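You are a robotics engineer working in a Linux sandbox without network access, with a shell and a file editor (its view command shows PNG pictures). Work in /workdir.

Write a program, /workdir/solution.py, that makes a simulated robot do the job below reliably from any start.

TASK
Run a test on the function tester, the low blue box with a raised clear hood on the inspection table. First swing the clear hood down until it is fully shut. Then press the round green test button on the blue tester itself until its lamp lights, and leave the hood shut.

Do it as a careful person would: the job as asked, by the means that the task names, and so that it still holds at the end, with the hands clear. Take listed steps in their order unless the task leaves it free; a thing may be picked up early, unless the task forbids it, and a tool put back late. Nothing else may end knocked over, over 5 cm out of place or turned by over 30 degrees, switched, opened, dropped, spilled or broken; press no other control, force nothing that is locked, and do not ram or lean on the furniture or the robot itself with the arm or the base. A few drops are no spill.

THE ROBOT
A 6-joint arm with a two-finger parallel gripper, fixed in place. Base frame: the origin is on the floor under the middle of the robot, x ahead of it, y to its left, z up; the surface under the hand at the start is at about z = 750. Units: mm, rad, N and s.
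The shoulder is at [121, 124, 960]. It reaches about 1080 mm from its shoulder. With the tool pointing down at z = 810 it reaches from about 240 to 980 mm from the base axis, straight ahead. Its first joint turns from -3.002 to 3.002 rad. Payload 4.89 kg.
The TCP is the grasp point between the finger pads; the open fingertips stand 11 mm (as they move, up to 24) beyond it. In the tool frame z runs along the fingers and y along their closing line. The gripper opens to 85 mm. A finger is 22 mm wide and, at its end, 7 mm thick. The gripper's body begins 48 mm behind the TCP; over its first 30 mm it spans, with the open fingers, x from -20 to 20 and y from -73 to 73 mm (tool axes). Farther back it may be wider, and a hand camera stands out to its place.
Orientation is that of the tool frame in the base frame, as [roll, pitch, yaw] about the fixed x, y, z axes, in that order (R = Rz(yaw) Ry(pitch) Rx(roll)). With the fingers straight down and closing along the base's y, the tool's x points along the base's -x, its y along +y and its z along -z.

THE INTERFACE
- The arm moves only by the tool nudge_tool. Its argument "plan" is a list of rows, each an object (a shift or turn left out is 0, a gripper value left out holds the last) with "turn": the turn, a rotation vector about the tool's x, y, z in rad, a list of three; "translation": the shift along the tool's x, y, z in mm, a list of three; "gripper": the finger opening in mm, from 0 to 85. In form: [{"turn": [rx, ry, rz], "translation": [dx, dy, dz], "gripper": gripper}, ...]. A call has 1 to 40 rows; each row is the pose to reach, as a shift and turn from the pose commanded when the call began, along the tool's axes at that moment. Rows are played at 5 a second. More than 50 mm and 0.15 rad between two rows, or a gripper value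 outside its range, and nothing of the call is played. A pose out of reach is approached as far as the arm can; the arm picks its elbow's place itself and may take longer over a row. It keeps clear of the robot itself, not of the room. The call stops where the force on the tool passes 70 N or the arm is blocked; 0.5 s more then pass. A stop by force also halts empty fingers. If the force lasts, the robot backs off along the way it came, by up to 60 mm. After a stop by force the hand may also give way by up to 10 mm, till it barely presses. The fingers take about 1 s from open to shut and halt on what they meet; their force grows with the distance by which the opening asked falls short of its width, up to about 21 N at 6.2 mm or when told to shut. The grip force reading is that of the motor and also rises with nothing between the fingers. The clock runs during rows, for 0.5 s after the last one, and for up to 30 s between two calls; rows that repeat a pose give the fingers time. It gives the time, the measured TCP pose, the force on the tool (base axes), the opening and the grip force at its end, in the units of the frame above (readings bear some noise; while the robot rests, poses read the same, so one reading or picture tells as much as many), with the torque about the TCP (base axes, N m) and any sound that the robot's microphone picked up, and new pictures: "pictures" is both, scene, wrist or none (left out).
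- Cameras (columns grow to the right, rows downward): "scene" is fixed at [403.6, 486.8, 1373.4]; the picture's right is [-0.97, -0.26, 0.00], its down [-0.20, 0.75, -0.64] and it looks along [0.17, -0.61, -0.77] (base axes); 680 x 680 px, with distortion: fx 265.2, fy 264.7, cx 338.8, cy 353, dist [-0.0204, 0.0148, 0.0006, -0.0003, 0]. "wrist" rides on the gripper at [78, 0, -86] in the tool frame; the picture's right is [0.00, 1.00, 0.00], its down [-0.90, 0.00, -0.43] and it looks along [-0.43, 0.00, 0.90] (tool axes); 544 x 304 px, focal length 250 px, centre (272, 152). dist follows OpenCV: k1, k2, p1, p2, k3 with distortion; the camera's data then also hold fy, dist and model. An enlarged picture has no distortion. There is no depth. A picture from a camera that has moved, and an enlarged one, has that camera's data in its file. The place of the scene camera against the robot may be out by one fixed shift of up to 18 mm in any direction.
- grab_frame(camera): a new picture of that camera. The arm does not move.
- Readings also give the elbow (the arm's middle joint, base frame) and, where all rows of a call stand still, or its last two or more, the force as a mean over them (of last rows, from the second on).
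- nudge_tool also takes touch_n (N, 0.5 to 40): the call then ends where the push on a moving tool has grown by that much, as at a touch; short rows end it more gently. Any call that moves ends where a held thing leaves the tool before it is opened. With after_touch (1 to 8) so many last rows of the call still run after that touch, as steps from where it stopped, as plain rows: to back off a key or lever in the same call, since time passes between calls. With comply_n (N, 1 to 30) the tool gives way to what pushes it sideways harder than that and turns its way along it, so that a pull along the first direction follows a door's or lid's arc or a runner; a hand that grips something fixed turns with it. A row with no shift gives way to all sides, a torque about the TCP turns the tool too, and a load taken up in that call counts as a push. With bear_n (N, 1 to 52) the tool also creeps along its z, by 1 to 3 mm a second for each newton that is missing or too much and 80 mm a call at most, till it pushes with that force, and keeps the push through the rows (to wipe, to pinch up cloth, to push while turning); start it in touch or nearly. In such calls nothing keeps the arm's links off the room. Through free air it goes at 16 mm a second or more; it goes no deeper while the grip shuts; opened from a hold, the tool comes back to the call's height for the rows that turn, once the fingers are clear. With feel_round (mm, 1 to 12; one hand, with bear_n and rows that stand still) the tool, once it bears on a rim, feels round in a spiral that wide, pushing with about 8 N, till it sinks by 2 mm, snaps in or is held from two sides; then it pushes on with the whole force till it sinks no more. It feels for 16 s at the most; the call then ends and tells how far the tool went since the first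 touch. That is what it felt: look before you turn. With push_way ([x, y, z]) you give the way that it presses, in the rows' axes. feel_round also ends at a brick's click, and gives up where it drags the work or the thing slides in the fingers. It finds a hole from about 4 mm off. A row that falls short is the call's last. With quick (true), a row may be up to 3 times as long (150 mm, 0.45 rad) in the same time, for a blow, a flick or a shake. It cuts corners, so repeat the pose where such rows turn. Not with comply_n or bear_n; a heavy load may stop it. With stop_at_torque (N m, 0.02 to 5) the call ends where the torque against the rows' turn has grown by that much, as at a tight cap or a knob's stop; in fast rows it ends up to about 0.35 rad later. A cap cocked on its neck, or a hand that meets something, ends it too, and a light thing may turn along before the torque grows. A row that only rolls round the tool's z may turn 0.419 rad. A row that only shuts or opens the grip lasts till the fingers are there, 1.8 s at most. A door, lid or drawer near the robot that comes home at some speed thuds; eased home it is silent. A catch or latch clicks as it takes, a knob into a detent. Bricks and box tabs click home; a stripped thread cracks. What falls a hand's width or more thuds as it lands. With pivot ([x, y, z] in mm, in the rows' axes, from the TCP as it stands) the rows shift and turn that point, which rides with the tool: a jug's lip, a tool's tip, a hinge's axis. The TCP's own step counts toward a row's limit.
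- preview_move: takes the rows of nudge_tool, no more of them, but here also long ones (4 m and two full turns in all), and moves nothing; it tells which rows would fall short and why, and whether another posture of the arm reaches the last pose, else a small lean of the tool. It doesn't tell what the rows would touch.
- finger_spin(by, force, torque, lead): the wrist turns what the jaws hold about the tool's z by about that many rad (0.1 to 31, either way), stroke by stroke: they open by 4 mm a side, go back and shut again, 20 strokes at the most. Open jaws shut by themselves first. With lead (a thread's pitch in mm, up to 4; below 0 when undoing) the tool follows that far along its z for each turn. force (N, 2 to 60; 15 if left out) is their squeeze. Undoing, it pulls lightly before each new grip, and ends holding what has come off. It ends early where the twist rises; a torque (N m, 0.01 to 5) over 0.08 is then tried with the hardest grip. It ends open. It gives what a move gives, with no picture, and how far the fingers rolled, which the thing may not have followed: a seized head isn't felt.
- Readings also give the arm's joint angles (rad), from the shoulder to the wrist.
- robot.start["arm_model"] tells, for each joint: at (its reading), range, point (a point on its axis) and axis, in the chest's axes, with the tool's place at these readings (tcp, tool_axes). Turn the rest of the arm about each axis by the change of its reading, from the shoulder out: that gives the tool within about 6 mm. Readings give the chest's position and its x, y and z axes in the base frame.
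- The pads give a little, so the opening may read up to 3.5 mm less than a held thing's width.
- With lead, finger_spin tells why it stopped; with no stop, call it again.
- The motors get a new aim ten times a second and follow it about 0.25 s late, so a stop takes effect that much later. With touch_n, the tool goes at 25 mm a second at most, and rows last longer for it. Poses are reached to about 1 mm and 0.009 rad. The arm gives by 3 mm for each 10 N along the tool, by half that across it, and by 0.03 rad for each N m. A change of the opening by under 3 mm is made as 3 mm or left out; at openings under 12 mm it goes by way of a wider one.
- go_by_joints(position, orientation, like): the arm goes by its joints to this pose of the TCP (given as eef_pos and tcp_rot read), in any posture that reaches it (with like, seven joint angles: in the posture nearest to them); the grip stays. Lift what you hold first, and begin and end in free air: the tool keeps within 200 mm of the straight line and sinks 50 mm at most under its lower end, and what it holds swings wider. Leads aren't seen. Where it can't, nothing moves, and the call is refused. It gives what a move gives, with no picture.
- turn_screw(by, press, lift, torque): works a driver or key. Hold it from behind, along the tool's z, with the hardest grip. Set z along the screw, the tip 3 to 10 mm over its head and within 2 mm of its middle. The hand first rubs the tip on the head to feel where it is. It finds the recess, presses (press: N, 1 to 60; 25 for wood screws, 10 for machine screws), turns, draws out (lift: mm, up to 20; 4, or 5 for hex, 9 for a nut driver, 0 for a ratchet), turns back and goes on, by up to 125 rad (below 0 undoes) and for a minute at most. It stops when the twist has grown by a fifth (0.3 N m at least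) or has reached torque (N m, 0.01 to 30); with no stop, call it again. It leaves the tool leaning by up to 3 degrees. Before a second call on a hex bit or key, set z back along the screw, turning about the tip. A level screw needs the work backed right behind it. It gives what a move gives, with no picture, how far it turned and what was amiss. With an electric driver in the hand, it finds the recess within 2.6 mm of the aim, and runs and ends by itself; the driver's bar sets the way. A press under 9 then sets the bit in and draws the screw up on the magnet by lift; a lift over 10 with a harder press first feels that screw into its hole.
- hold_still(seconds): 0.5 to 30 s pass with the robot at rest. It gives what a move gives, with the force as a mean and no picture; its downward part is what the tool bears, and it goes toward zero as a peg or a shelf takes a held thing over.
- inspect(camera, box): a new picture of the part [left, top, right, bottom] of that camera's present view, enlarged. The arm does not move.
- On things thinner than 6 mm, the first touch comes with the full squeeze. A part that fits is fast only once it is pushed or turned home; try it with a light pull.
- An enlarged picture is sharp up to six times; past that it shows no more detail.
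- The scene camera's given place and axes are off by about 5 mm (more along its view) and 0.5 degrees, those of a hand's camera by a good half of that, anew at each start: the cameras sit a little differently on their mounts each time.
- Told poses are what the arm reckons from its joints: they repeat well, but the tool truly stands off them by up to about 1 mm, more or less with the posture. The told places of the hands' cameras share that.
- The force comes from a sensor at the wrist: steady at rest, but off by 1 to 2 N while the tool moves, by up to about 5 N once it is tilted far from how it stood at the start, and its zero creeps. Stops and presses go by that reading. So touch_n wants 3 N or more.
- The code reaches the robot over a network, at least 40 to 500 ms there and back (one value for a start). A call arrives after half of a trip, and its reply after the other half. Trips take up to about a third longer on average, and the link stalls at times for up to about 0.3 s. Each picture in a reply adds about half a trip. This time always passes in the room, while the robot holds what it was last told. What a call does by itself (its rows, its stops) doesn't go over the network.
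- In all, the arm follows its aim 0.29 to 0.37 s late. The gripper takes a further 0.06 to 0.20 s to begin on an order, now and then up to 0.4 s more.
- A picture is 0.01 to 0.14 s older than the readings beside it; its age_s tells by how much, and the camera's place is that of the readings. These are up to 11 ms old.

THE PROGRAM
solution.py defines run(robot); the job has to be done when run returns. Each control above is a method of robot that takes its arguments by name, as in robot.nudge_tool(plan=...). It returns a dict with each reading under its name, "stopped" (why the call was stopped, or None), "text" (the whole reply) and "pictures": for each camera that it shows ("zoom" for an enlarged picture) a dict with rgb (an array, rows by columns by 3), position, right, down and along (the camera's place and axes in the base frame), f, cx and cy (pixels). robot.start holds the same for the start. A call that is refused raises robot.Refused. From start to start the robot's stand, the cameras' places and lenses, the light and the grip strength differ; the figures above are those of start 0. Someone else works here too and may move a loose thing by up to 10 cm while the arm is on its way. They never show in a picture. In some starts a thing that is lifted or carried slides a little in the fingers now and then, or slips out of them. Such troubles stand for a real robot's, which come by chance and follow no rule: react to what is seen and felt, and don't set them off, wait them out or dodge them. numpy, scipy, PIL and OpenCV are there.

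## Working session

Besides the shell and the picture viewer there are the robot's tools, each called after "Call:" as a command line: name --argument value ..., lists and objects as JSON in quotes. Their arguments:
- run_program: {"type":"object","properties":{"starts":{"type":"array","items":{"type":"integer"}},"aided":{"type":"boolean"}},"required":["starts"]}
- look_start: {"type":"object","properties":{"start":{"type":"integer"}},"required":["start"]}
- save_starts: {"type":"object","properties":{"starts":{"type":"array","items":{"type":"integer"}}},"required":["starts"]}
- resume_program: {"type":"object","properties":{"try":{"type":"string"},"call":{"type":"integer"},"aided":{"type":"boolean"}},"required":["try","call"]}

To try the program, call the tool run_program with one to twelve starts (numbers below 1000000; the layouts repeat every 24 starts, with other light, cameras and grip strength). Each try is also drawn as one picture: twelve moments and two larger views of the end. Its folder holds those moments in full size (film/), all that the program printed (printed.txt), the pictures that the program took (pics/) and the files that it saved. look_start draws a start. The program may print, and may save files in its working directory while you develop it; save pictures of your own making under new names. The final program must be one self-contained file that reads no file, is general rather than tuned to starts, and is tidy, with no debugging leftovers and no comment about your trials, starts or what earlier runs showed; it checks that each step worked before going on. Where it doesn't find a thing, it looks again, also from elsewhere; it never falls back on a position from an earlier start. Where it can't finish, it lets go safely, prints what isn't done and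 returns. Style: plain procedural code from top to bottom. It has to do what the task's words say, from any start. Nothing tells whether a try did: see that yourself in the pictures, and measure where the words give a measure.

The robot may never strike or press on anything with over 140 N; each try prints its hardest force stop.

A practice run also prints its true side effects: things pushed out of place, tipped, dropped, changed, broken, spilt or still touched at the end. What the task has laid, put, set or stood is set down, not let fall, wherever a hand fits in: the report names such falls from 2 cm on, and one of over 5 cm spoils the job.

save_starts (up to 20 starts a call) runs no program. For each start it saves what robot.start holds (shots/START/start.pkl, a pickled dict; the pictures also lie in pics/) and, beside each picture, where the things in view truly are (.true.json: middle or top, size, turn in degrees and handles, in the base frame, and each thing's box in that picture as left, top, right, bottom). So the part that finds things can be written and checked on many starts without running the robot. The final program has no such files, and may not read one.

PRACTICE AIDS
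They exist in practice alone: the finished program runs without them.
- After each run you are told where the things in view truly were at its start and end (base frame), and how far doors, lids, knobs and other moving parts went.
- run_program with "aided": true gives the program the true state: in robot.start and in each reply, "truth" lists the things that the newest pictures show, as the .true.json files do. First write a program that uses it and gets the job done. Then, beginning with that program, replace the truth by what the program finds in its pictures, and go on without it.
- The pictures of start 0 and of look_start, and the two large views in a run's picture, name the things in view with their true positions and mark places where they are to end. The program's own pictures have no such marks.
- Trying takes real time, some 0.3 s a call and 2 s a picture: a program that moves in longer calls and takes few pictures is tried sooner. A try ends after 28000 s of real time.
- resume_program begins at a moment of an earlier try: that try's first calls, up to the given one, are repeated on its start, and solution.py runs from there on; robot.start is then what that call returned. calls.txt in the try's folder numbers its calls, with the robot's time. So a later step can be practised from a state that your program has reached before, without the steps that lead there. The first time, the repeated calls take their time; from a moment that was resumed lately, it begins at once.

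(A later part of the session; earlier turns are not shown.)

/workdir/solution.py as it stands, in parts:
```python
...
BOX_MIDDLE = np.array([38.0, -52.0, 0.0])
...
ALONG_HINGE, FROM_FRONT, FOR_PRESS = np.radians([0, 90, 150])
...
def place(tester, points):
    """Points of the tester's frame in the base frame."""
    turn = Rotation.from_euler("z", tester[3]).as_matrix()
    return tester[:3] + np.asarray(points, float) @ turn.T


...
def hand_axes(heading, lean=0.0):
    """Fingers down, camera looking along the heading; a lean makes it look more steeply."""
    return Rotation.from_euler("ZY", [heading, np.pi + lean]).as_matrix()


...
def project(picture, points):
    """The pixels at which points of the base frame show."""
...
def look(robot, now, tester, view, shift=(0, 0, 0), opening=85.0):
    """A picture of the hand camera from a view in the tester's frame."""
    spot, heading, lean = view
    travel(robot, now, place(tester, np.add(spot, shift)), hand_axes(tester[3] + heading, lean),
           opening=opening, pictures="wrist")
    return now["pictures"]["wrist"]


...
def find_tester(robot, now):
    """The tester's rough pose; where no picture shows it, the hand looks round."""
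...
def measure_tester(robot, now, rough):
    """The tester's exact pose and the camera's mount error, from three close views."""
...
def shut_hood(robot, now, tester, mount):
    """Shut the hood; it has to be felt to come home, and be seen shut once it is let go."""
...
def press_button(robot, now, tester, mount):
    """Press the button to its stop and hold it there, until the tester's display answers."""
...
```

```bash
cd /workdir; ls; ls runs; cat solution.py
```

```text
aided1.py
aided2.py
geo.py
my
pics
runs
shots
solution.py
start0
t1.py
t2.py
t3.py
t4.py
t5.py
vis.py
002_start1
003_start0
004_start0
005_start0
006_start10
006_start2
006_start3
006_start4
006_start5
006_start6
006_start7
006_start8
008_start100
008_start101
008_start102
008_start103
"""Shut the function tester's clear hood, then press its green test button.

The tester's own frame has its origin on the blue top under the middle of the
hinge, x along the hinge toward the button, y to the back and z up. A "tester"
is that frame's [x, y, z, yaw] in the base frame. Lengths are in mm, the hood's
angle is in degrees from shut, and all other angles are in rad.
"""
import cv2
import numpy as np
from scipy.optimize import least_squares
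from scipy.spatial.transform import Rotation

UP = np.array([0.0, 0.0, 1.0])
TABLE_Z = 750.0
FINGERTIP = 24.0

# What the tester looks like from above: colour, x from and to, y from and to.
GREY, BLUE, ORANGE, YELLOW = (90, 90, 90), (88, 108, 138), (135, 92, 60), (185, 155, 50)
WHITE, GREEN, DARK, LETTERS = (215, 215, 215), (50, 150, 75), (25, 35, 28), (45, 120, 60)
TOP_PARTS = [
    (BLUE, -107, 182, -112, 9),           # box
    (ORANGE, -90.5, 90.5, -93, -12),      # nest
    (BLUE, -35, 35, -93, -12),            # gaps in the nest
    (DARK, -79, 79, -81, -24),            # board
    (YELLOW, -32, 32, -94.5, -83.5),      # nest label
    (WHITE, 127, 163, -106, -94),         # button label
    (DARK, 113, 177, -34, -5),            # display
    (LETTERS, 117, 173, -25.5, -13.5),    # word on the display
]
# Landmarks on the top: middle and half size of the patch that is matched.
LANDMARKS = [
    ((145, -100, 0), (23, 9)), ((145, -19.5, 0), (35, 18)), ((145, -72.5, 8), (16, 16)),
    ((0, -89, 0), (40, 9)), ((-78, -52.5, 5), (20, 47)), ((70, -87, 5), (28, 12)),
    ((-62, -87, 5), (36, 12)),
]
BOX_HEIGHT = 36.0
BOX_MIDDLE = np.array([38.0, -52.0, 0.0])
BUTTON, BUTTON_RADIUS = np.array([145.0, -72.5, 12.0]), 11.0
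DISPLAY = np.array([145.0, -19.5, 0.0])
HINGE = np.array([0.0, 0.0, 5.0])
HINGE_TO_BAR = np.array([0.0, -84.5, 99.0])
# The handle's bar and two legs, from the bar's middle: ends and number of samples.
HANDLE_RODS = [((-35, 0, 0), (35, 0, 0), 36), ((-45, 0, -26), (-45, 0, -10), 9),
               ((45, 0, -26), (45, 0, -10), 9)]

# Headings of the hand against the tester's x. For the press its thin side faces the hood.
ALONG_HINGE, FROM_FRONT, FOR_PRESS = np.radians([0, 90, 150])
# Views in the tester's frame: TCP, heading, lean.
FRONT_VIEW = ((40, -100, 225), FROM_FRONT, 0.0)
STEEP_VIEW = ((40, -35, 175), FROM_FRONT, 0.3)
SIDE_VIEW = ((-20, -5, 195), ALONG_HINGE, 0.0)
VIEW_SHIFTS = [(0, 0, 0), (-20, 20, 20), (15, -25, 30)]

HANDLE_OPENING = 28.0
TCP_OVER_BAR = 10.0
HOVER_OVER_BAR = 80.0
SHUT_WITHIN = 2.5


# ---------------------------------------------------------------- geometry

def place(tester, points):
    """Points of the tester's frame in the base frame."""
    turn = Rotation.from_euler("z", tester[3]).as_matrix()
    return tester[:3] + np.asarray(points, float) @ turn.T


def handle_at(tester, angle, offset=(0, 0, 0)):
    """Where the handle's bar, or a point beside it, is at this angle of the hood."""
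    swing = Rotation.from_euler("x", -angle, degrees=True)
    return place(tester, HINGE + swing.apply(HINGE_TO_BAR + offset))


def hand_axes(heading, lean=0.0):
    """Fingers down, camera looking along the heading; a lean makes it look more steeply."""
    return Rotation.from_euler("ZY", [heading, np.pi + lean]).as_matrix()


def grid(middle, half, step):
    """A level lattice of points round a middle."""
    x, y = np.meshgrid(*[m + step * np.arange(-round(h / step), round(h / step) + 1)
                         for m, h in zip(middle, half)])
    return np.stack([x, y, np.full(x.shape, float(middle[2]))], axis=-1)


def project(picture, points):
    """The pixels at which points of the base frame show."""
    rays = points - picture["position"]
    depth = np.maximum(rays @ picture["along"], 1.0)
    x = np.clip(rays @ picture["right"] / depth, -2, 2)
    y = np.clip(rays @ picture["down"] / depth, -2, 2)
    k1, k2, p1, p2, k3 = picture.get("dist", np.zeros(5))
    r2 = np.minimum(x * x + y * y, 3.5)
    gain = 1 + r2 * (k1 + r2 * (k2 + r2 * k3))
    column = x * gain + 2 * p1 * x * y + p2 * (r2 + 2 * x * x)
    row = y * gain + p1 * (r2 + 2 * y * y) + 2 * p2 * x * y
    return np.stack([picture["f"] * column + picture["cx"],
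                     picture.get("fy", picture["f"]) * row + picture["cy"]], axis=-1)


def remount(picture, mount):
    """The picture with its camera shifted and turned by the error of its mount."""
    told = np.column_stack([picture["right"], picture["down"], picture["along"]])
    right, down, along = (told @ Rotation.from_rotvec(mount[3:]).as_matrix()).T
    return dict(picture, position=picture["position"] + told @ mount[:3],
                right=right, down=down, along=along)


# ---------------------------------------------------------------- seeing

def colours(picture, points):
    """The colours that the picture shows at a lattice of points."""
    pixels = (project(picture, points) - 0.5).astype(np.float32)
    return cv2.remap(picture["rgb"].astype(np.float32), pixels, None, cv2.INTER_LINEAR,
                     borderValue=GREY)


def drawing(points):
    """The colours that the tester's top has at a lattice of its own points."""
    x, y = points[..., 0], points[..., 1]
    image = np.full(points.shape, GREY, np.float32)
    for colour, x0, x1, y0, y1 in TOP_PARTS:
        image[(x >= x0) & (x <= x1) & (y >= y0) & (y <= y1)] = colour
    image[np.hypot(x - BUTTON[0], y - BUTTON[1]) <= BUTTON_RADIUS] = GREEN
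    return image


def tint(image, blur, brightness=0.0):
    """Log colours with only a share of the brightness left, so that the light matters little."""
    logs = np.log(image + 25)
    return cv2.GaussianBlur(logs - (1 - brightness) * logs.mean(axis=-1, keepdims=True), (0, 0), blur)


def peak(scores, model, points):
    """The best score of a template match, and the lattice point under the model's middle."""
    _, score, _, (column, row) = cv2.minMaxLoc(scores)
    return score, points[row + model.shape[0] // 2, column + model.shape[1] // 2]


def spot_tester(pictures):
    """The tester's rough pose, sought at every place and yaw within reach, or None."""
    step, reach = 8, 1100
    model = tint(drawing(grid(BOX_MIDDLE, (170, 85), step)), 0.7)
    contrast = ((model - model.mean(axis=(0, 1))) ** 2).sum()
    plane = grid((0, 0, TABLE_Z + BOX_HEIGHT), (reach, reach), step)
    middle = len(plane) // 2
    best_score, best = 0.5, None
    for picture in pictures:
        from_above = tint(colours(picture, plane), 0.6)
        for degrees in range(-180, 180, 6):
            turned = cv2.warpAffine(from_above, cv2.getRotationMatrix2D((middle, middle), degrees, 1),
                                    plane.shape[:2])
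            scores = cv2.matchTemplate(turned, model, cv2.TM_CCOEFF_NORMED)
            scores[cv2.matchTemplate(turned, model, cv2.TM_CCOEFF) < 0.25 * contrast] = 0
            score, point = peak(scores, model, plane)
            if score > best_score and np.hypot(point[0], point[1]) < reach:
                yaw = np.radians(degrees)
                origin = place(np.array([0, 0, 0, yaw]), point - BOX_MIDDLE)
                best_score, best = score, np.append(origin, yaw)
    return best


def sight_landmarks(picture, tester):
    """The landmarks found near their expected places: picture, own point and pixel of each."""
    sightings = []
    for middle, half in LANDMARKS:
        model = tint(drawing(grid(middle, half, 0.5)), 2, brightness=0.2)
        points = place(tester, grid(middle, np.add(half, 20), 0.5))
        seen = tint(colours(picture, points), 1, brightness=0.2)
        score, point = peak(cv2.matchTemplate(seen, model, cv2.TM_CCOEFF_NORMED), model, points)
        if score > 0.6:
            sightings.append((picture, middle, project(picture, point)))
    return sightings


def fit_tester(sightings, tester):
    """The tester's pose and the hand camera's mount error, and how many sightings agree."""
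    pixel_spread, mount_spread = 0.5, np.array([2, 2, 4, 0.004, 0.004, 0.004])

    def misses(guess):
        return np.array([project(remount(picture, guess[4:]), place(guess[:4], point)) - pixel
                         for picture, point, pixel in sightings])

    def residuals(guess):
        return np.append(misses(guess) / pixel_spread, guess[4:] / mount_spread)

    best = least_squares(residuals, np.append(tester, np.zeros(6)), loss="soft_l1", f_scale=2,
                         x_scale="jac").x
    return best[:4], best[4:], np.sum(np.linalg.norm(misses(best), axis=1) < 2)


def hood_angle(picture, tester):
    """The angle at which the handle shows as a dark rod, or None."""
    angles = np.arange(-6, 110, 0.5)
    scores = []
    for angle in angles:
        darkness = []
        for start, end, count in HANDLE_RODS:
            rod = handle_at(tester, angle, np.linspace(start, end, count))
            across = np.cross(rod[-1] - rod[0], rod[0] - picture["position"])
            stripes = rod[:, None] + np.outer([-7, -3, 3, 7], across / np.linalg.norm(across))
            light = np.log(colours(picture, stripes).mean(axis=-1) + 10)
            darkness.extend(np.minimum(light[:, 0] - light[:, 1], light[:, 3] - light[:, 2]))
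        scores.append(np.tanh(np.array(darkness) / 0.4).mean())
    return angles[np.argmax(scores)] if max(scores) > 0.33 else None


def display_word(picture, tester, margin=0):
    """The display's glowing letters, as seen from straight above."""
    image = colours(picture, place(tester, grid(DISPLAY, (28 + margin, 10 + margin), 0.5)))
    return cv2.GaussianBlur(image[..., 1] - (image[..., 0] + image[..., 2]) / 2, (0, 0), 1)


def display_changed(before, after, tester):
    """Whether the display is lit with another word than before."""
    old, new = display_word(before, tester, margin=3), display_word(after, tester)
    likeness = cv2.matchTemplate(old, new, cv2.TM_CCOEFF_NORMED).max()
    return new.std() > 0.3 * old.std() and likeness < 0.7


# ---------------------------------------------------------------- moving

def play(robot, now, shifts, turns=None, opening=None, **options):
    """Play rows given as shifts along the base's axes; `now` takes the new readings."""
    axes = Rotation.from_euler("xyz", now["tcp_rot"]).as_matrix()
    plan = [{"translation": (shift @ axes).tolist()} for shift in shifts]
    for index, row in enumerate(plan):
        if turns is not None:
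            row["turn"] = turns[index].tolist()
        if opening is not None:
            row["gripper"] = opening
    reply = robot.nudge_tool(plan=plan, **options)
    now.clear()
    now.update(reply)


def move(robot, now, target, axes, step=35.0, **options):
    """Go straight toward a pose and settle there."""
    present = Rotation.from_euler("xyz", now["tcp_rot"]).as_matrix()
    shift = target - now["eef_pos"]
    turn = Rotation.from_matrix(present.T @ axes).as_rotvec()
    rows = min(38, 1 + int(max(np.linalg.norm(shift) / step, np.linalg.norm(turn) / 0.12)))
    shares = np.minimum(np.arange(1, rows + 3) / rows, 1)
    play(robot, now, np.outer(shares, shift), np.outer(shares, turn), **options)


def travel(robot, now, target, axes, **options):
    """A move through free air, which has to arrive."""
    move(robot, now, target, axes, **options)
    if not now["stopped"] and np.linalg.norm(target - now["eef_pos"]) > 8:
        move(robot, now, target, axes, **options)
    if np.linalg.norm(target - now["eef_pos"]) > 8:
        raise RuntimeError(f"the hand did not get to {target.round()} ({now['stopped']})")


def set_fingers(robot, now, opening):
    play(robot, now, np.zeros((3, 3)), opening=opening)


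def lift(robot, now, height):
    play(robot, now, np.outer(np.linspace(0, height, 7)[1:], UP))


def look(robot, now, tester, view, shift=(0, 0, 0), opening=85.0):
    """A picture of the hand camera from a view in the tester's frame."""
    spot, heading, lean = view
    travel(robot, now, place(tester, np.add(spot, shift)), hand_axes(tester[3] + heading, lean),
           opening=opening, pictures="wrist")
    return now["pictures"]["wrist"]


def holds_bar(now):
    return 5 < now["grip_width"] < 14


def clicked(now):
    return "click" in str(now.get("heard"))


# ---------------------------------------------------------------- the steps

def find_tester(robot, now):
    """The tester's rough pose; where no picture shows it, the hand looks round."""
    tester = spot_tester(now["pictures"].values())
    for bearing in (0.0, 0.6, 1.2, 0.3, -0.6, -1.2):
        if tester is not None:
            break
        lookout = np.array([480 * np.cos(bearing), 480 * np.sin(bearing), TABLE_Z + 370])
        travel(robot, now, lookout, hand_axes(bearing, -0.25), opening=85.0, pictures="both")
        tester = spot_tester(now["pictures"].values())
    if tester is None:
        raise RuntimeError("the tester was not found")
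    return tester


def measure_tester(robot, now, rough):
    """The tester's exact pose and the camera's mount error, from three close views."""
    for shift in VIEW_SHIFTS:
        picture = look(robot, now, rough, FRONT_VIEW, shift)
        tester = spot_tester([picture])
        if tester is None:
            continue
        rough = tester
        sightings = sight_landmarks(picture, tester)
        if len(sightings) < 5:
            continue
        tester, mount, agreeing = fit_tester(sightings, tester)
        if agreeing < 5:
            continue
        for view in (STEEP_VIEW, SIDE_VIEW):
            sightings += sight_landmarks(look(robot, now, tester, view, shift), tester)
        tester, mount, agreeing = fit_tester(sightings, tester)
        if agreeing >= 16:
            return tester, mount
    raise RuntimeError("the tester could not be measured from close by")


def find_handle(robot, now, tester, mount):
    """The hood's rough angle, from the last picture or else from further views."""
    angle = hood_angle(remount(now["pictures"]["wrist"], mount), tester)
    for shift in ((0, 0, 10), (0, 60, 10), (0, -60, 10)):
        if angle is not None:
            break
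        angle = hood_angle(remount(look(robot, now, tester, SIDE_VIEW, shift), mount), tester)
    if angle is None:
        raise RuntimeError("the hood's handle was not found")
    return angle


def hover_over_handle(robot, now, tester, mount, angle):
    """Bring the parted fingers over the handle; gives the hood's angle as seen from there."""
    axes = hand_axes(tester[3] + ALONG_HINGE)
    for _ in range(4):
        travel(robot, now, handle_at(tester, angle) + HOVER_OVER_BAR * UP, axes,
               opening=HANDLE_OPENING, pictures="wrist")
        seen = hood_angle(remount(now["pictures"]["wrist"], mount), tester)
        if seen is not None and abs(seen - angle) < 6:
            return seen
        angle = find_handle(robot, now, tester, mount)
    raise RuntimeError("the hood's handle was not seen under the hand")


def swing_down(robot, now, tester, angle):
    """Take the handle and ease the hood along its arc; gives whether it was felt to come home."""
    axes = hand_axes(tester[3] + ALONG_HINGE)
    bar = handle_at(tester, angle)
    travel(robot, now, bar + 60 * UP, axes)
    move(robot, now, bar + TCP_OVER_BAR * UP, axes, step=5, touch_n=7)
    if now["stopped"]:
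        return False
    set_fingers(robot, now, 0.0)
    if not holds_bar(now):
        return False

    nearly_shut = min(angle, 7.0)
    if angle > nearly_shut:
        angles = np.linspace(angle, nearly_shut, 2 + int((angle - nearly_shut) / 2.7))[1:]
        play(robot, now, [handle_at(tester, a) - bar for a in angles], touch_n=22)
        if now["stopped"] or not holds_bar(now):
            return False
    bar = handle_at(tester, nearly_shut)
    play(robot, now, [handle_at(tester, nearly_shut - a) - bar for a in np.arange(0.5, 13, 0.5)],
         touch_n=9)
    left_to_go = handle_at(tester, 0) + TCP_OVER_BAR * UP - now["eef_pos"]
    met_its_stop = bool(now["stopped"]) and holds_bar(now) and np.linalg.norm(left_to_go) < 4
    return clicked(now) or met_its_stop


def angle_under_hand(now, tester):
    """The hood's angle that would put the handle between the fingers."""
    angles = np.arange(0, 110, 0.5)
    gaps = [np.linalg.norm(handle_at(tester, a) + TCP_OVER_BAR * UP - now["eef_pos"]) for a in angles]
    return angles[np.argmin(gaps)]


def shut_hood(robot, now, tester, mount):
    """Shut the hood; it has to be felt to come home, and be seen shut once it is let go."""
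    angle = hover_over_handle(robot, now, tester, mount, find_handle(robot, now, tester, mount))
    for _ in range(4):
        came_home = swing_down(robot, now, tester, angle)
        let_go_at = angle_under_hand(now, tester)
        set_fingers(robot, now, HANDLE_OPENING)
        lift(robot, now, 55)
        angle = hover_over_handle(robot, now, tester, mount, let_go_at)
        if came_home and abs(angle) <= SHUT_WITHIN:
            return
    raise RuntimeError(f"the hood did not come home, it stands at {angle:.0f} degrees")


def press_button(robot, now, tester, mount):
    """Press the button to its stop and hold it there, until the tester's display answers."""
    axes = hand_axes(tester[3] + FOR_PRESS)
    view = (BUTTON + 170 * UP, FOR_PRESS, 0.0)
    touching = place(tester, BUTTON) + FINGERTIP * UP
    before = remount(look(robot, now, tester, view, opening=0.0), mount)
    for force in (7, 11, 15):
        travel(robot, now, touching + 50 * UP, axes, step=20)
        travel(robot, now, touching + 15 * UP, axes, step=5, touch_n=7)
        play(robot, now, np.outer(-2.0 * np.arange(1, 16), UP), touch_n=force, after_touch=1)
        on_button = clicked(now) or abs(now["eef_pos"][2] - touching[2]) < 8
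        if on_button:
            robot.hold_still(seconds=3.5)
        lift(robot, now, 60)
        after = remount(look(robot, now, tester, view, opening=0.0), mount)
        if on_button and display_changed(before, after, tester):
            return
    raise RuntimeError("the tester did not answer to its button")


def hood_is_shut(robot, now, tester, mount):
    """Draw the hand clear and see whether the hood is still shut."""
    for shift in VIEW_SHIFTS:
        angle = hood_angle(remount(look(robot, now, tester, FRONT_VIEW, shift), mount), tester)
        if angle is not None and abs(angle) <= SHUT_WITHIN:
            return True
    return False


def let_go(robot, now):
    """Free what the fingers hold and, where the hand is low, draw it up."""
    if holds_bar(now):
        set_fingers(robot, now, HANDLE_OPENING)
    if now["eef_pos"][2] < TABLE_Z + 200:
        lift(robot, now, TABLE_Z + 220 - now["eef_pos"][2])


def run(robot):
    now = dict(robot.start)
    undone = "shutting the hood and pressing the test button"
    try:
        rough = find_tester(robot, now)
        tester, mount = measure_tester(robot, now, rough)
        shut_hood(robot, now, tester, mount)
        undone = "pressing the test button"
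        press_button(robot, now, tester, mount)
        undone = "leaving the hood shut"
        if not hood_is_shut(robot, now, tester, mount):
            shut_hood(robot, now, tester, mount)
        print("Done: the hood is shut and the test has run.")
    except (RuntimeError, robot.Refused) as trouble:
        print(f"Not done: {undone}, as {trouble}.")
        let_go(robot, now)
```

```bash
cd /workdir; cp solution.py solution_v1_backup.py; ls runs/008_start100 runs/008_start100/pics runs/008_start100/film; cat runs/008_start100/calls.txt; cat runs/008_start100/printed.txt
```

```text
runs/008_start100:
calls.txt
film
film.png
pics
printed.txt
solution.py

runs/008_start100/film:
00_0s.png
01_7s.png
02_14s.png
03_14s.png
04_22s.png
05_32s.png
06_39s.png
07_48s.png
08_57s.png
09_57s.png
10_64s.png
11_68s.png

runs/008_start100/pics:
000_scene.json
000_scene.png
000_wrist.json
000_wrist.png
001_wrist.json
001_wrist.png
003_wrist.json
003_wrist.png
004_wrist.json
004_wrist.png
006_wrist.json
006_wrist.png
017_wrist.json
017_wrist.png
018_wrist.json
018_wrist.png
027_wrist.json
027_wrist.png
028_wrist.json
028_wrist.png
1 6.5 s nudge_tool
2 10.4 s nudge_tool
3 14.4 s nudge_tool
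4 16.8 s nudge_tool
5 18.3 s nudge_tool
6 21.7 s nudge_tool
7 23.5 s nudge_tool
8 32.0 s nudge_tool
9 37.0 s nudge_tool
10 39.2 s nudge_tool
11 41.2 s nudge_tool
12 42.5 s nudge_tool
13 48.3 s nudge_tool
14 50.5 s nudge_tool
15 53.1 s nudge_tool
16 57.5 s nudge_tool
17 61.5 s hold_still
18 63.5 s nudge_tool
19 65.3 s nudge_tool
20 68.3 s nudge_tool
Done: the hood is shut and the test has run.
```

View /workdir/runs/008_start100/film.png

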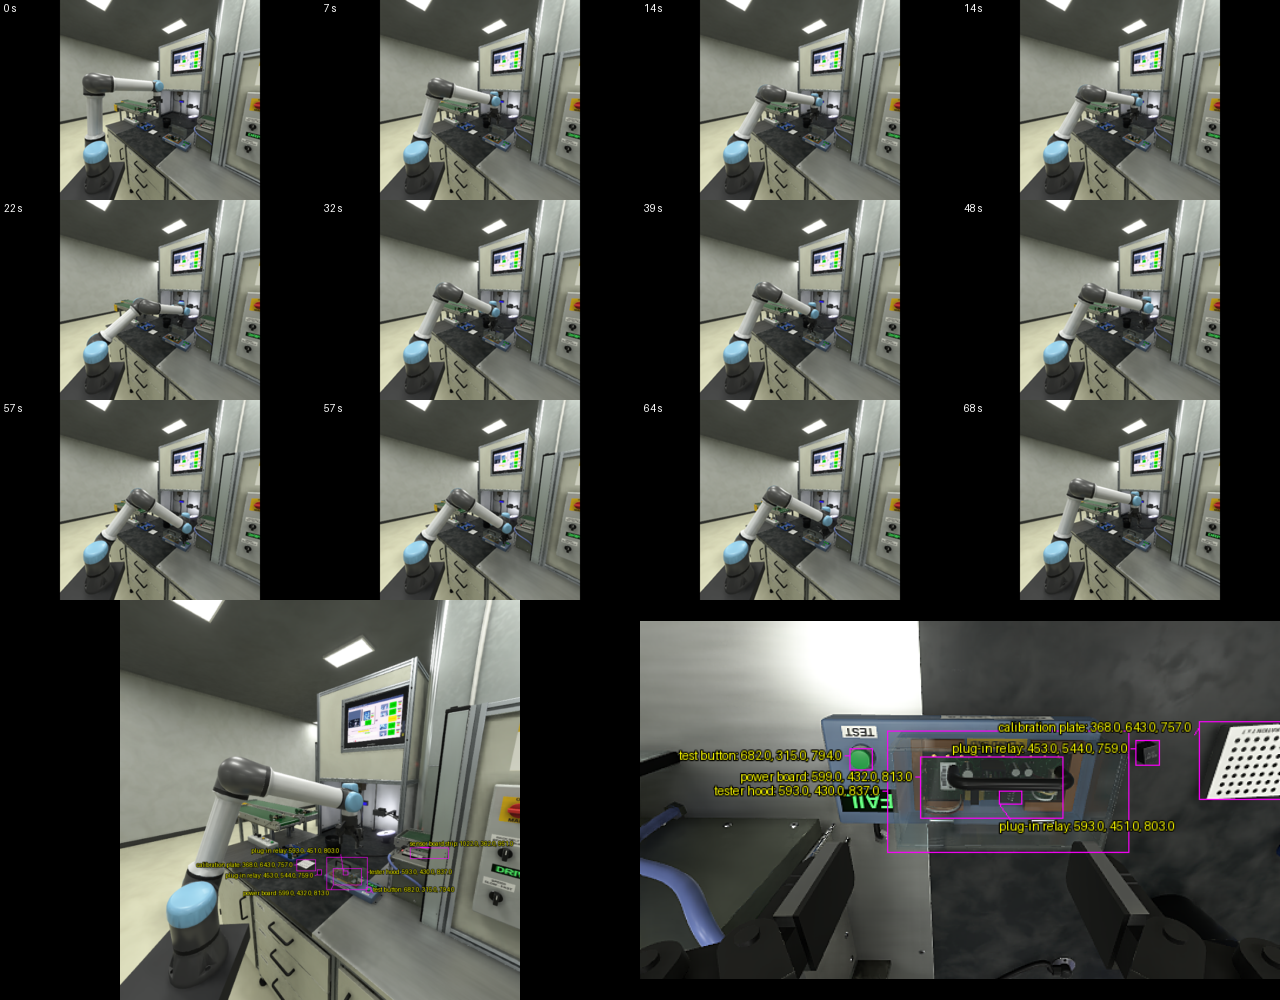

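```bash
cd /workdir; python -c "
from PIL import Image
import glob
rows=[]
for s in range(100,104):
    fs=sorted(glob.glob(f'runs/008_start{s}/pics/*_wrist.png'))
    rows.append([fs[1],fs[-3],fs[-2],fs[-1]])
W,H=544,304
im=Image.new('RGB',(W*4,H*4))
for r,row in enumerate(rows):
    for c,f in enumerate(row):
        im.paste(Image.open(f).resize((W,H)),(c*W,r*H))
im.save('my/run008_sheet.png')
"
```

```text
(no output)
```

View /workdir/my/run008_sheet.png

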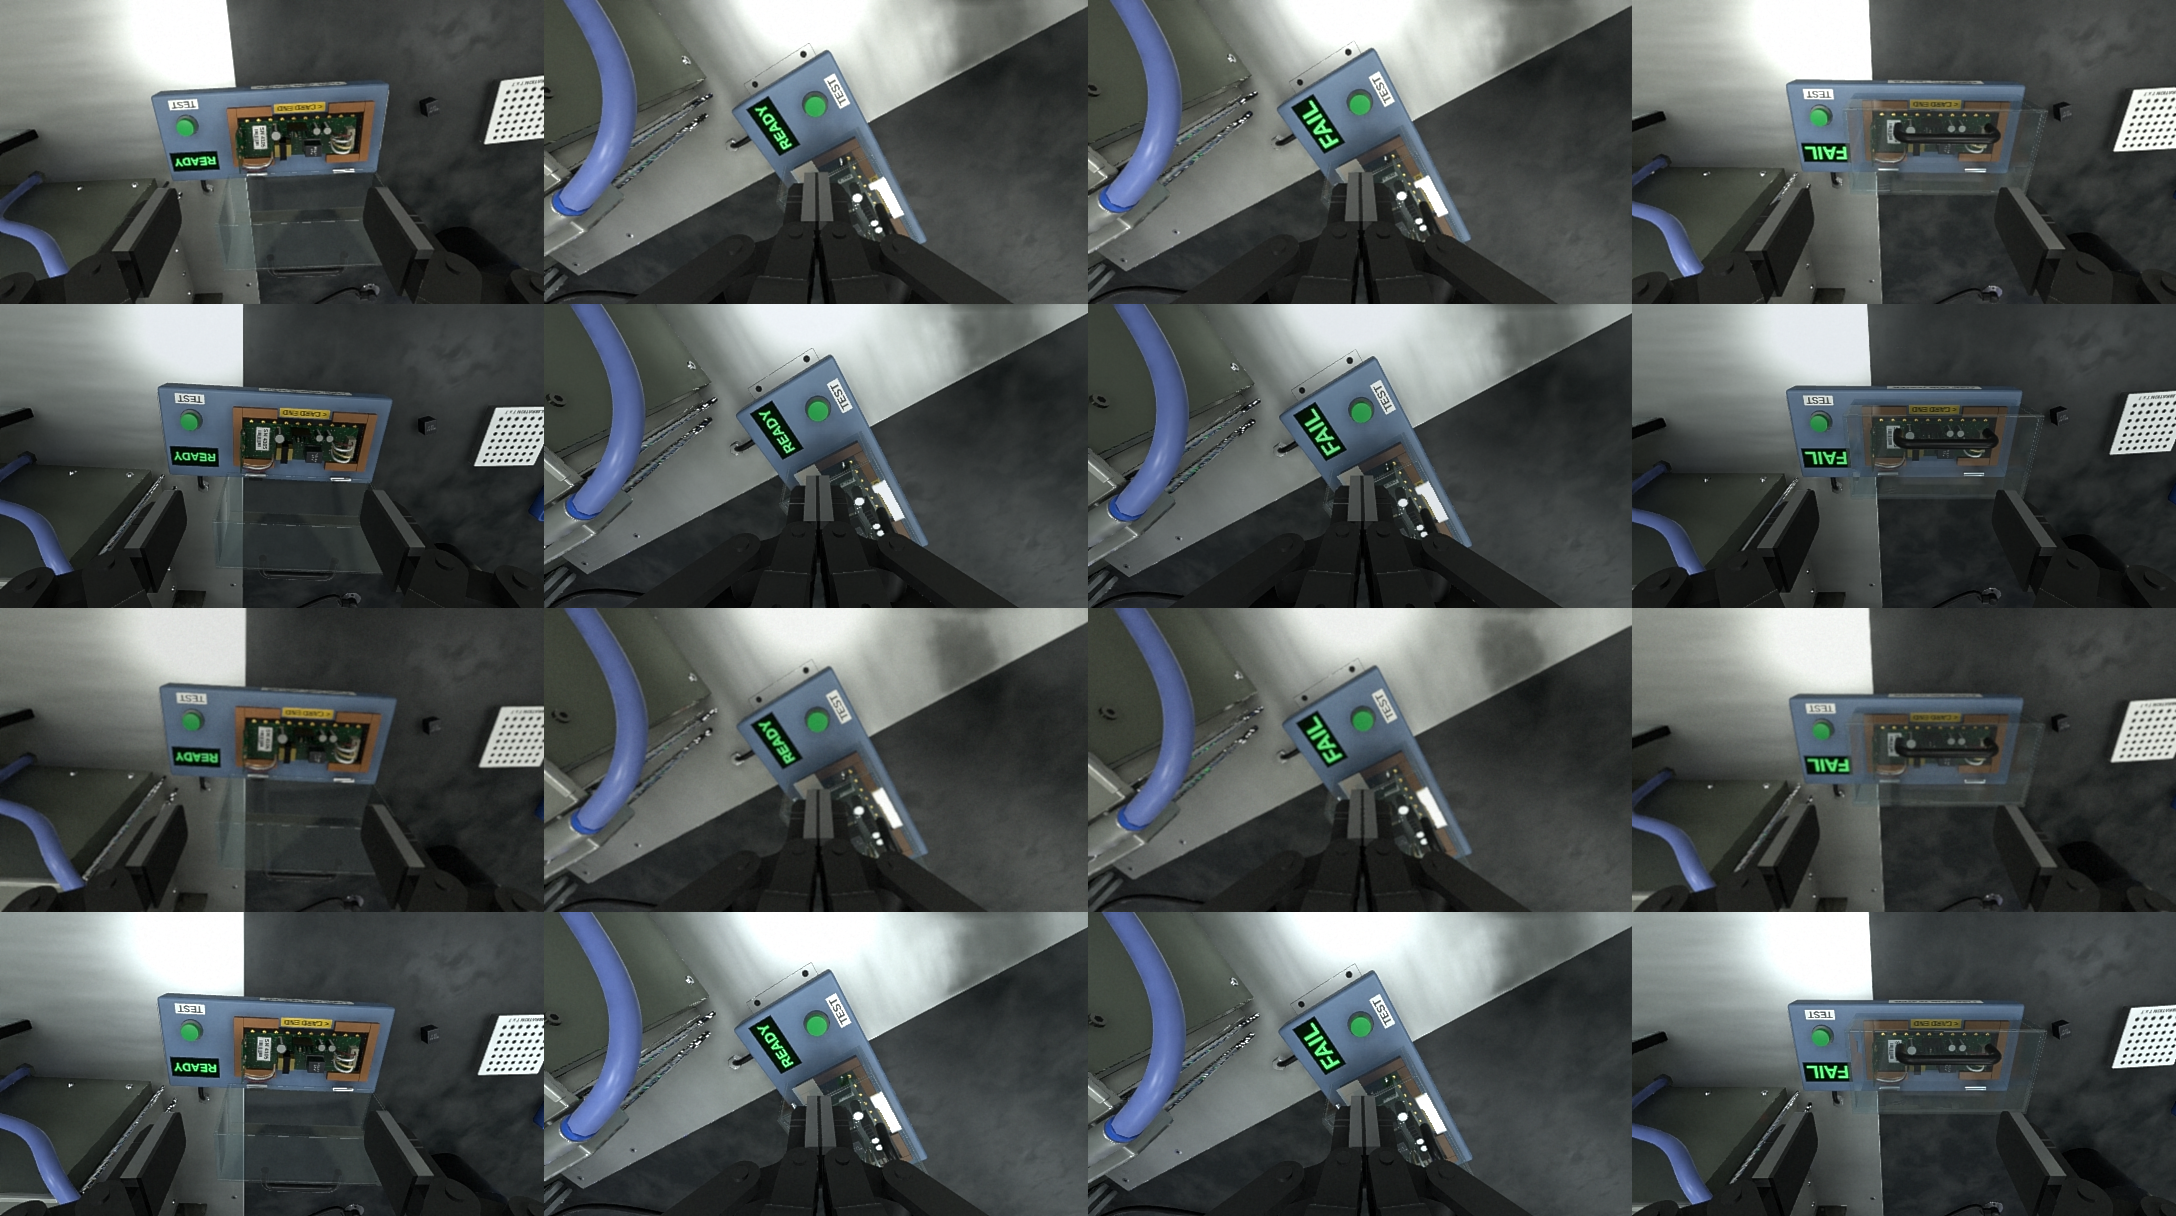

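```bash
cd /workdir; cp solution_v1_backup.py solution.py; cat >> solution.py <<'EOF'


# ---- temporary fault injection
_run = run
class _Wrap:
    def __init__(s, r):
        s.r = r; s.Refused = r.Refused; s.n = 0
        s.start = dict(r.start)
        s.start["pictures"] = {k: dict(p, rgb=np.full_like(p["rgb"], 90)) for k, p in r.start["pictures"].items()}
        s.arc = 0; s.press = 0
    def nudge_tool(s, plan, **o):
        s.n += 1
        if o.get("touch_n") == 22:
            s.arc += 1
            if s.arc == 1:
                plan = plan[:12] + [dict(plan[11], gripper=28.0)] * 5
        if o.get("after_touch"):
            s.press += 1
            if s.press == 1:
                plan = plan[:5]; o = {}
        rep = s.r.nudge_tool(plan=plan, **o)
        print(s.n, len(plan), o, np.round(rep["eef_pos"], 1), np.round(rep["force"], 1), rep["grip_width"], rep["stopped"], rep.get("heard"))
        return rep
    def hold_still(s, **o):
        rep = s.r.hold_still(**o)
        print("hold", np.round(rep["force"], 1), rep.get("heard"))
        return rep
def run(robot):
    _run(_Wrap(robot))
EOF
```

```text
(no output)
```

Call:
run_program --starts '[100,102]'

```text
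start 100: the program ran to its end; ended at 107 s after 34 calls; force stops 0; side effects: none; picture: runs/009_start100/film.png
truly, at the start (base frame, mm): tester hood middle [665.0, 502.0, 844.0], turned to 92.0 degrees (shut 0.0, open 92.0); test button middle [682.0, 315.0, 794.0], slid to -0.0 (shut 0.0, open 3.0); plug-in relay middle [593.0, 451.0, 803.0], turned 45.0 degrees; power board middle [599.0, 432.0, 813.0], turned 45.0 degrees; plug-in relay middle [453.0, 544.0, 759.0], turned -25.0 degrees; calibration plate middle [368.0, 643.0, 757.0], turned -41.0 degrees
truly, at the end (base frame, mm): tester hood middle [593.0, 430.0, 837.0], turned to -0.0 degrees (shut 0.0, open 92.0); test button middle [682.0, 315.0, 794.0], slid to -0.0 (shut 0.0, open 3.0); power board middle [599.0, 432.0, 813.0], turned 45.0 degrees; plug-in relay middle [593.0, 451.0, 803.0], turned 45.0 degrees; plug-in relay middle [453.0, 544.0, 759.0], turned -25.0 degrees; calibration plate middle [368.0, 643.0, 757.0], turned -41.0 degrees; sensor board strip middle [1022.0, 362.0, 951.0], turned -45.0 degrees
truly, parts that move: tester hood turns from 0 (shut) to 92 (open) degrees: 92 at the start, -0 to 92 on the way, -0 at the end; test button slides from 0 (shut) to 3 (open) mm: -0 at the start, -0 to 3 on the way, -0 at the end; tool drawer slides from 0 (shut) to 380 (open) mm: 0 at the start, 0 to 0 on the way, 0 at the end; sliding clamp rail slides from 0 (shut) to 14 (open) mm: -0 at the start, -0 to -0 on the way, -0 at the end; belt speed dial turns from -90 (shut) to 90 (open) degrees: 0 at the start, 0 to 0 on the way, 0 at the end
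1 15 {'pictures': 'both'} [4.804e+02 1.000e-01 1.120e+03] [0.3 0.6 0.4] 85.0 None None
2 15 {'pictures': 'wrist'} [ 593.   403.6 1011.2] [0.  0.3 0.2] 85.0 None None
3 5 {'pictures': 'wrist'} [631.6 411.1 966.6] [0.3 1.1 1. ] 85.0 None None
4 16 {'pictures': 'wrist'} [610.4 474.4 985.7] [-0.3 -0.2  0. ] 85.0 None None
5 6 {'pictures': 'wrist'} [703.2 542.7 949.9] [0.1 0.2 0.3] 28.1 None None
6 3 {} [704.  543.  931.9] [0.1 0.3 0.2] 28.1 None None
7 13 {'touch_n': 7} [704.1 542.7 881.1] [ 0.3 -0.2  0.4] 28.1 None None
8 3 {} [702.3 541.  881.1] [-6.  -6.   0.8] 10.1 None None
9 17 {'touch_n': 22} [663.3 501.2 922.6] [0.3 0.5 0.3] 28.5 None None
10 3 {} [663.3 501.2 922.6] [0.3 0.4 0.1] 28.5 None None
11 6 {} [662.5 501.2 977.9] [0.1 0.1 0. ] 28.5 None None
12 3 {'pictures': 'wrist'} [662.7 501.3 993.5] [ 0.   0.3 -0.2] 28.5 None None
13 3 {} [667.3 506.3 971.2] [0.1 0.4 0.5] 28.5 None None
14 13 {'touch_n': 7} [667.4 506.1 920.5] [0.3 0.2 0.6] 28.5 None None
15 3 {} [667.3 506.2 920.5] [0.5 0.5 0.2] 10.1 None None
16 21 {'touch_n': 22} [580.7 419.2 910.2] [-0.7  2.3  0.5] 9.8 None None
17 25 {'touch_n': 9} [570.8 409.3 899.6] [ 0.7  2.  -1. ] 9.8 stopped in row 21: the force on the tool changed by as much as was asked; the commanded pose now lies on the row's line, as far along as the tool got click
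18 3 {} [570.9 409.3 899.6] [0.4 0.5 0.2] 28.5 None None
19 6 {} [570.8 408.7 955.1] [-0.1 -0.1 -0.3] 28.5 None None
20 3 {'pictures': 'wrist'} [571.7 410.8 970.1] [0.2 0.4 0.1] 28.5 None None
21 24 {'pictures': 'wrist'} [682.7 316.2 967.7] [0.3 0.2 0.2] 0.0 None None
22 7 {} [683.2 316.5 872.6] [0.3 0.4 0.5] 0.0 None None
23 10 {'touch_n': 7} [682.9 316.2 836.9] [0.3 0.3 0.9] 0.0 None None
24 5 {} [682.5 316.4 827.5] [0.2 0.2 0.2] 0.0 None None
hold [0.2 0.  0.2] None
25 6 {} [682.8 316.4 886.7] [ 0.3  0.5 -0.1] 0.0 None None
26 5 {'pictures': 'wrist'} [682.8 316.5 969.2] [0.1 0.3 0. ] 0.0 None None
27 7 {} [682.5 316.4 871.4] [0.3 0.3 0.4] 0.0 None None
28 9 {'touch_n': 7} [682.7 316.4 837.6] [0.1 0.4 0.5] 0.0 None None
29 15 {'touch_n': 11, 'after_touch': 1} [683.1 316.3 818.4] [-0.5 -0.1  5.9] 0.0 None click
hold [-0.6  0.   5.8] None
30 6 {} [682.8 316.4 876.3] [ 0.3  0.3 -0.1] 0.0 None None
31 5 {'pictures': 'wrist'} [682.2 316.8 968.1] [ 0.1 -0.1 -0.1] 0.0 None None
32 11 {'pictures': 'wrist'} [ 589.1  371.3 1011. ] [0.5 0.1 0.3] 84.6 None None
Done: the hood is shut and the test has run.

start 102: the program ran to its end; ended at 109 s after 34 calls; force stops 0; side effects: none; picture: runs/009_start102/film.png
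truly, at the start (base frame, mm): tester hood middle [665.0, 432.0, 844.0], turned to 92.0 degrees (shut 0.0, open 92.0); test button middle [682.0, 244.0, 794.0], slid to -0.0 (shut 0.0, open 3.0)
truly, at the end (base frame, mm): tester hood middle [593.0, 360.0, 837.0], turned to -0.0 degrees (shut 0.0, open 92.0); test button middle [682.0, 244.0, 794.0], slid to -0.0 (shut 0.0, open 3.0); power board middle [599.0, 361.0, 813.0], turned 45.0 degrees; plug-in relay middle [593.0, 381.0, 803.0], turned 45.0 degrees; plug-in relay middle [452.0, 474.0, 759.0], turned -25.0 degrees; calibration plate middle [367.0, 573.0, 757.0], turned -41.0 degrees; sensor board strip middle [1022.0, 292.0, 951.0], turned -45.0 degrees
truly, parts that move: tester hood turns from 0 (shut) to 92 (open) degrees: 92 at the start, -0 to 92 on the way, -0 at the end; test button slides from 0 (shut) to 3 (open) mm: -0 at the start, -0 to 3 on the way, -0 at the end; tool drawer slides from 0 (shut) to 380 (open) mm: 0 at the start, 0 to 0 on the way, 0 at the end; sliding clamp rail slides from 0 (shut) to 14 (open) mm: -0 at the start, -0 to -0 on the way, -0 at the end; belt speed dial turns from -90 (shut) to 90 (open) degrees: 0 at the start, 0 to 0 on the way, 0 at the end
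1 19 {'pictures': 'both'} [4.8040e+02 1.0000e-01 1.1196e+03] [0.1 0.8 0. ] 85.3 None None
2 12 {'pictures': 'wrist'} [ 591.7  307.9 1011.8] [ 0.4 -0.7  0.1] 85.3 None None
3 5 {'pictures': 'wrist'} [634.3 347.7 962.8] [ 0.8 -0.3  0.8] 85.3 None None
4 16 {'pictures': 'wrist'} [614.3 411.9 982.1] [ 0.4 -0.4  0. ] 85.3 None None
5 6 {'pictures': 'wrist'} [704.  472.3 950.5] [ 0.  -0.2 -0.1] 28.4 None None
6 3 {} [703.4 470.6 932.7] [ 0.2 -0.2  0.3] 28.4 None None
7 13 {'touch_n': 7} [703.4 470.9 883.1] [ 0.5 -0.1 -0.1] 28.4 None None
8 3 {} [702.6 469.8 883.2] [-2.3 -2.1  0.3] 10.0 None None
9 17 {'touch_n': 22} [662.5 429.7 924. ] [ 0.3  0.1 -0.2] 28.4 None None
10 3 {} [662.5 429.7 924. ] [ 0.4 -0.1 -0.1] 28.4 None None
11 6 {} [662.2 429.6 979.9] [ 0.3 -0.4 -0.7] 28.4 None None
12 3 {'pictures': 'wrist'} [662.3 429.7 994.2] [ 0.3 -0.1 -0.5] 28.4 None None
13 3 {} [664.3 431.7 972.8] [0.2 0.2 0.1] 28.4 None None
14 12 {'touch_n': 7} [664.1 431.8 923.7] [0.3 0.2 0. ] 28.4 None None
15 3 {} [663.9 431.6 922.8] [ 0.4 -0.1  0. ] 10.0 None None
16 21 {'touch_n': 22} [580.6 348.1 910.4] [-1.5  3.6 -0.7] 9.7 None None
17 25 {'touch_n': 9} [570.8 338.3 899.5] [ 0.5  1.5 -0.4] 9.7 stopped in row 20: the force on the tool changed by as much as was asked; the commanded pose now lies on the row's line, as far along as the tool got click
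18 3 {} [571.2 337.7 899.6] [ 0.5 -0.4 -0.4] 28.4 None None
19 6 {} [571.1 337.5 954.8] [ 0.3 -0.5 -0.7] 28.4 None None
20 3 {'pictures': 'wrist'} [571.5 338.5 970.6] [ 0.3 -0.3 -0.7] 28.4 None None
21 24 {'pictures': 'wrist'} [682.8 245.4 968.6] [ 0.  -0.3 -0.3] 0.0 None None
22 7 {} [683.1 245.2 873. ] [ 0.7 -0.2 -0.2] 0.0 None None
23 10 {'touch_n': 7} [683.2 245.1 836.7] [ 0.2 -0.4 -0.2] 0.0 None None
24 5 {} [682.3 245.4 827.2] [ 0.2 -0.2  0. ] 0.0 None None
hold [ 0.3 -0.4 -0.1] None
25 6 {} [682.1 245.3 886.6] [ 0.3 -0.6 -0.9] 0.0 None None
26 5 {'pictures': 'wrist'} [682.7 244.3 969. ] [ 0.4 -0.5 -0.8] 0.0 None None
27 7 {} [682.5 245.7 872.9] [ 0.3 -0.4 -0.2] 0.0 None None
28 10 {'touch_n': 7} [682.2 244.7 837.7] [ 0.1 -0.5 -0.1] 0.0 None None
29 15 {'touch_n': 11, 'after_touch': 1} [682.4 245.  818.6] [-0.7 -0.5  5.4] 0.0 None click
hold [-0.5 -0.5  5.3] None
30 6 {} [682.1 244.9 876.6] [ 0.6 -0.6 -1. ] 0.0 None None
31 5 {'pictures': 'wrist'} [683.1 244.7 968.4] [ 0.1 -0.5 -1.1] 0.0 None None
32 11 {'pictures': 'wrist'} [ 588.9  299.3 1012. ] [ 0.4 -0.5 -0.5] 85.3 None None
Done: the hood is shut and the test has run.
```

```bash
cd /workdir; ls -t my | head -30; cp solution_v1_backup.py solution.py; cat >> solution.py <<'EOF'


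# ---- temporary: enlarged scene pictures round the press
def run(robot):
    from PIL import Image
    now = dict(robot.start)
    scene = robot.start["pictures"]["scene"]
    rough = find_tester(robot, now)
    tester, mount = measure_tester(robot, now, rough)
    shut_hood(robot, now, tester, mount)
    c = project(scene, place(tester, BOX_MIDDLE))
    box = [int(c[0] - 75), int(c[1] - 75), int(c[0] + 75), int(c[1] + 75)]
    def snap(name):
        Image.fromarray(robot.inspect(camera="scene", box=box)["pictures"]["zoom"]["rgb"]).save(name)
    def low(name):
        p = look(robot, now, tester, ((110, -220, 130), np.radians(-90), 0.55))
        Image.fromarray(p["rgb"]).save(name)
    def far(name):
        p = look(robot, now, tester, ((80, -260, 260), FROM_FRONT, 0.0))
        snap(name)
    far("lamp_scene_before.png")
    p = look(robot, now, tester, ((100, -170, 110), FROM_FRONT, 0.0), (0, 0, 120))
    p = look(robot, now, tester, ((100, -170, 130), FROM_FRONT, -0.9))
    Image.fromarray(p["rgb"]).save("lamp_front_before.png")
    p = look(robot, now, tester, ((100, -170, 110), FROM_FRONT, 0.0), (0, 0, 120))
    press_button(robot, now, tester, mount)
    far("lamp_scene_after.png")
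    p = look(robot, now, tester, ((100, -170, 110), FROM_FRONT, 0.0), (0, 0, 120))
    p = look(robot, now, tester, ((100, -170, 130), FROM_FRONT, -0.9))
    Image.fromarray(p["rgb"]).save("lamp_front_after.png")
    p = look(robot, now, tester, ((100, -170, 110), FROM_FRONT, 0.0), (0, 0, 120))
EOF
python - <<'EOF'
import numpy as np, sys
sys.path.insert(0,'/workdir')
import solution_v1_backup as s
t=np.array([631,469,786,-np.pi/4])
for lean in (0,0.3,-0.9,0.9):
    A=s.hand_axes(t[3]+s.FROM_FRONT,lean)
    R=s.Rotation.from_euler('z',t[3]).as_matrix()
    print(lean,'tool z',(R.T@A[:,2]).round(2),'cam off',(R.T@A@[78,0,-86]).round(),'look',(R.T@A@[-.43,0,.9]).round(2))
EOF
```

```text
run008_sheet.png
o.png
v.png
wrists.png
scenes1.png
scenes0.png
0 tool z [-0.  0. -1.] cam off [  0. -78.  86.] look [-0.    0.43 -0.9 ]
0.3 tool z [ 0.   -0.3  -0.96] cam off [  0. -49. 105.] look [-0.    0.14 -0.99]
-0.9 tool z [-0.    0.78 -0.62] cam off [   0. -116.   -8.] look [-0.    0.97 -0.22]
0.9 tool z [ 0.   -0.78 -0.62] cam off [ -0.  19. 115.] look [ 0.   -0.44 -0.9 ]
```

```bash
cd /workdir; sed -i 's/((100, -170, 130), FROM_FRONT, -0.9)/((60, -170, 100), FROM_FRONT, -0.4)/' solution.py; grep -n "FROM_FRONT, -0.4" solution.py
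```

```text
465:    p = look(robot, now, tester, ((60, -170, 100), FROM_FRONT, -0.4))
471:    p = look(robot, now, tester, ((60, -170, 100), FROM_FRONT, -0.4))
```

Call:
run_program --starts '[101]'

```text
start 101: the program ran to its end; ended at 81 s after 29 calls; force stops 0; side effects: none; picture: runs/010_start101/film.png
truly, at the start (base frame, mm): tester hood middle [700.0, 467.0, 844.0], turned to 92.0 degrees (shut 0.0, open 92.0); test button middle [718.0, 279.0, 794.0], slid to -0.0 (shut 0.0, open 3.0)
truly, at the end (base frame, mm): tester hood middle [628.0, 395.0, 837.0], turned to -0.0 degrees (shut 0.0, open 92.0); test button middle [718.0, 279.0, 794.0], slid to -0.0 (shut 0.0, open 3.0); power board middle [634.0, 396.0, 813.0], turned 45.0 degrees; plug-in relay middle [629.0, 416.0, 803.0], turned 45.0 degrees; plug-in relay middle [488.0, 509.0, 759.0], turned -25.0 degrees
truly, parts that move: tester hood turns from 0 (shut) to 92 (open) degrees: 92 at the start, -0 to 92 on the way, -0 at the end; test button slides from 0 (shut) to 3 (open) mm: -0 at the start, -0 to 3 on the way, -0 at the end; tool drawer slides from 0 (shut) to 380 (open) mm: 0 at the start, 0 to 0 on the way, 0 at the end; sliding clamp rail slides from 0 (shut) to 14 (open) mm: -0 at the start, -0 to -0 on the way, -0 at the end; belt speed dial turns from -90 (shut) to 90 (open) degrees: 0 at the start, 0 to 0 on the way, 0 at the end
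```

```bash
cd /workdir; cp solution_v1_backup.py solution.py; find runs/010_start101 -name 'lamp*'; python -c "
from PIL import Image
import glob
f=lambda n: Image.open(glob.glob('runs/010_start101/**/'+n+'.png',recursive=True)[0])
im=Image.new('RGB',(1800,900+503))
im.paste(f('lamp_scene_before').resize((900,900)),(0,0)); im.paste(f('lamp_scene_after').resize((900,900)),(900,0))
im.paste(f('lamp_front_before').resize((900,503)),(0,900)); im.paste(f('lamp_front_after').resize((900,503)),(900,900))
im.save('my/lamp_check.png')"
```

```text
runs/010_start101/lamp_front_before.png
runs/010_start101/lamp_scene_after.png
runs/010_start101/lamp_front_after.png
runs/010_start101/lamp_scene_before.png
```

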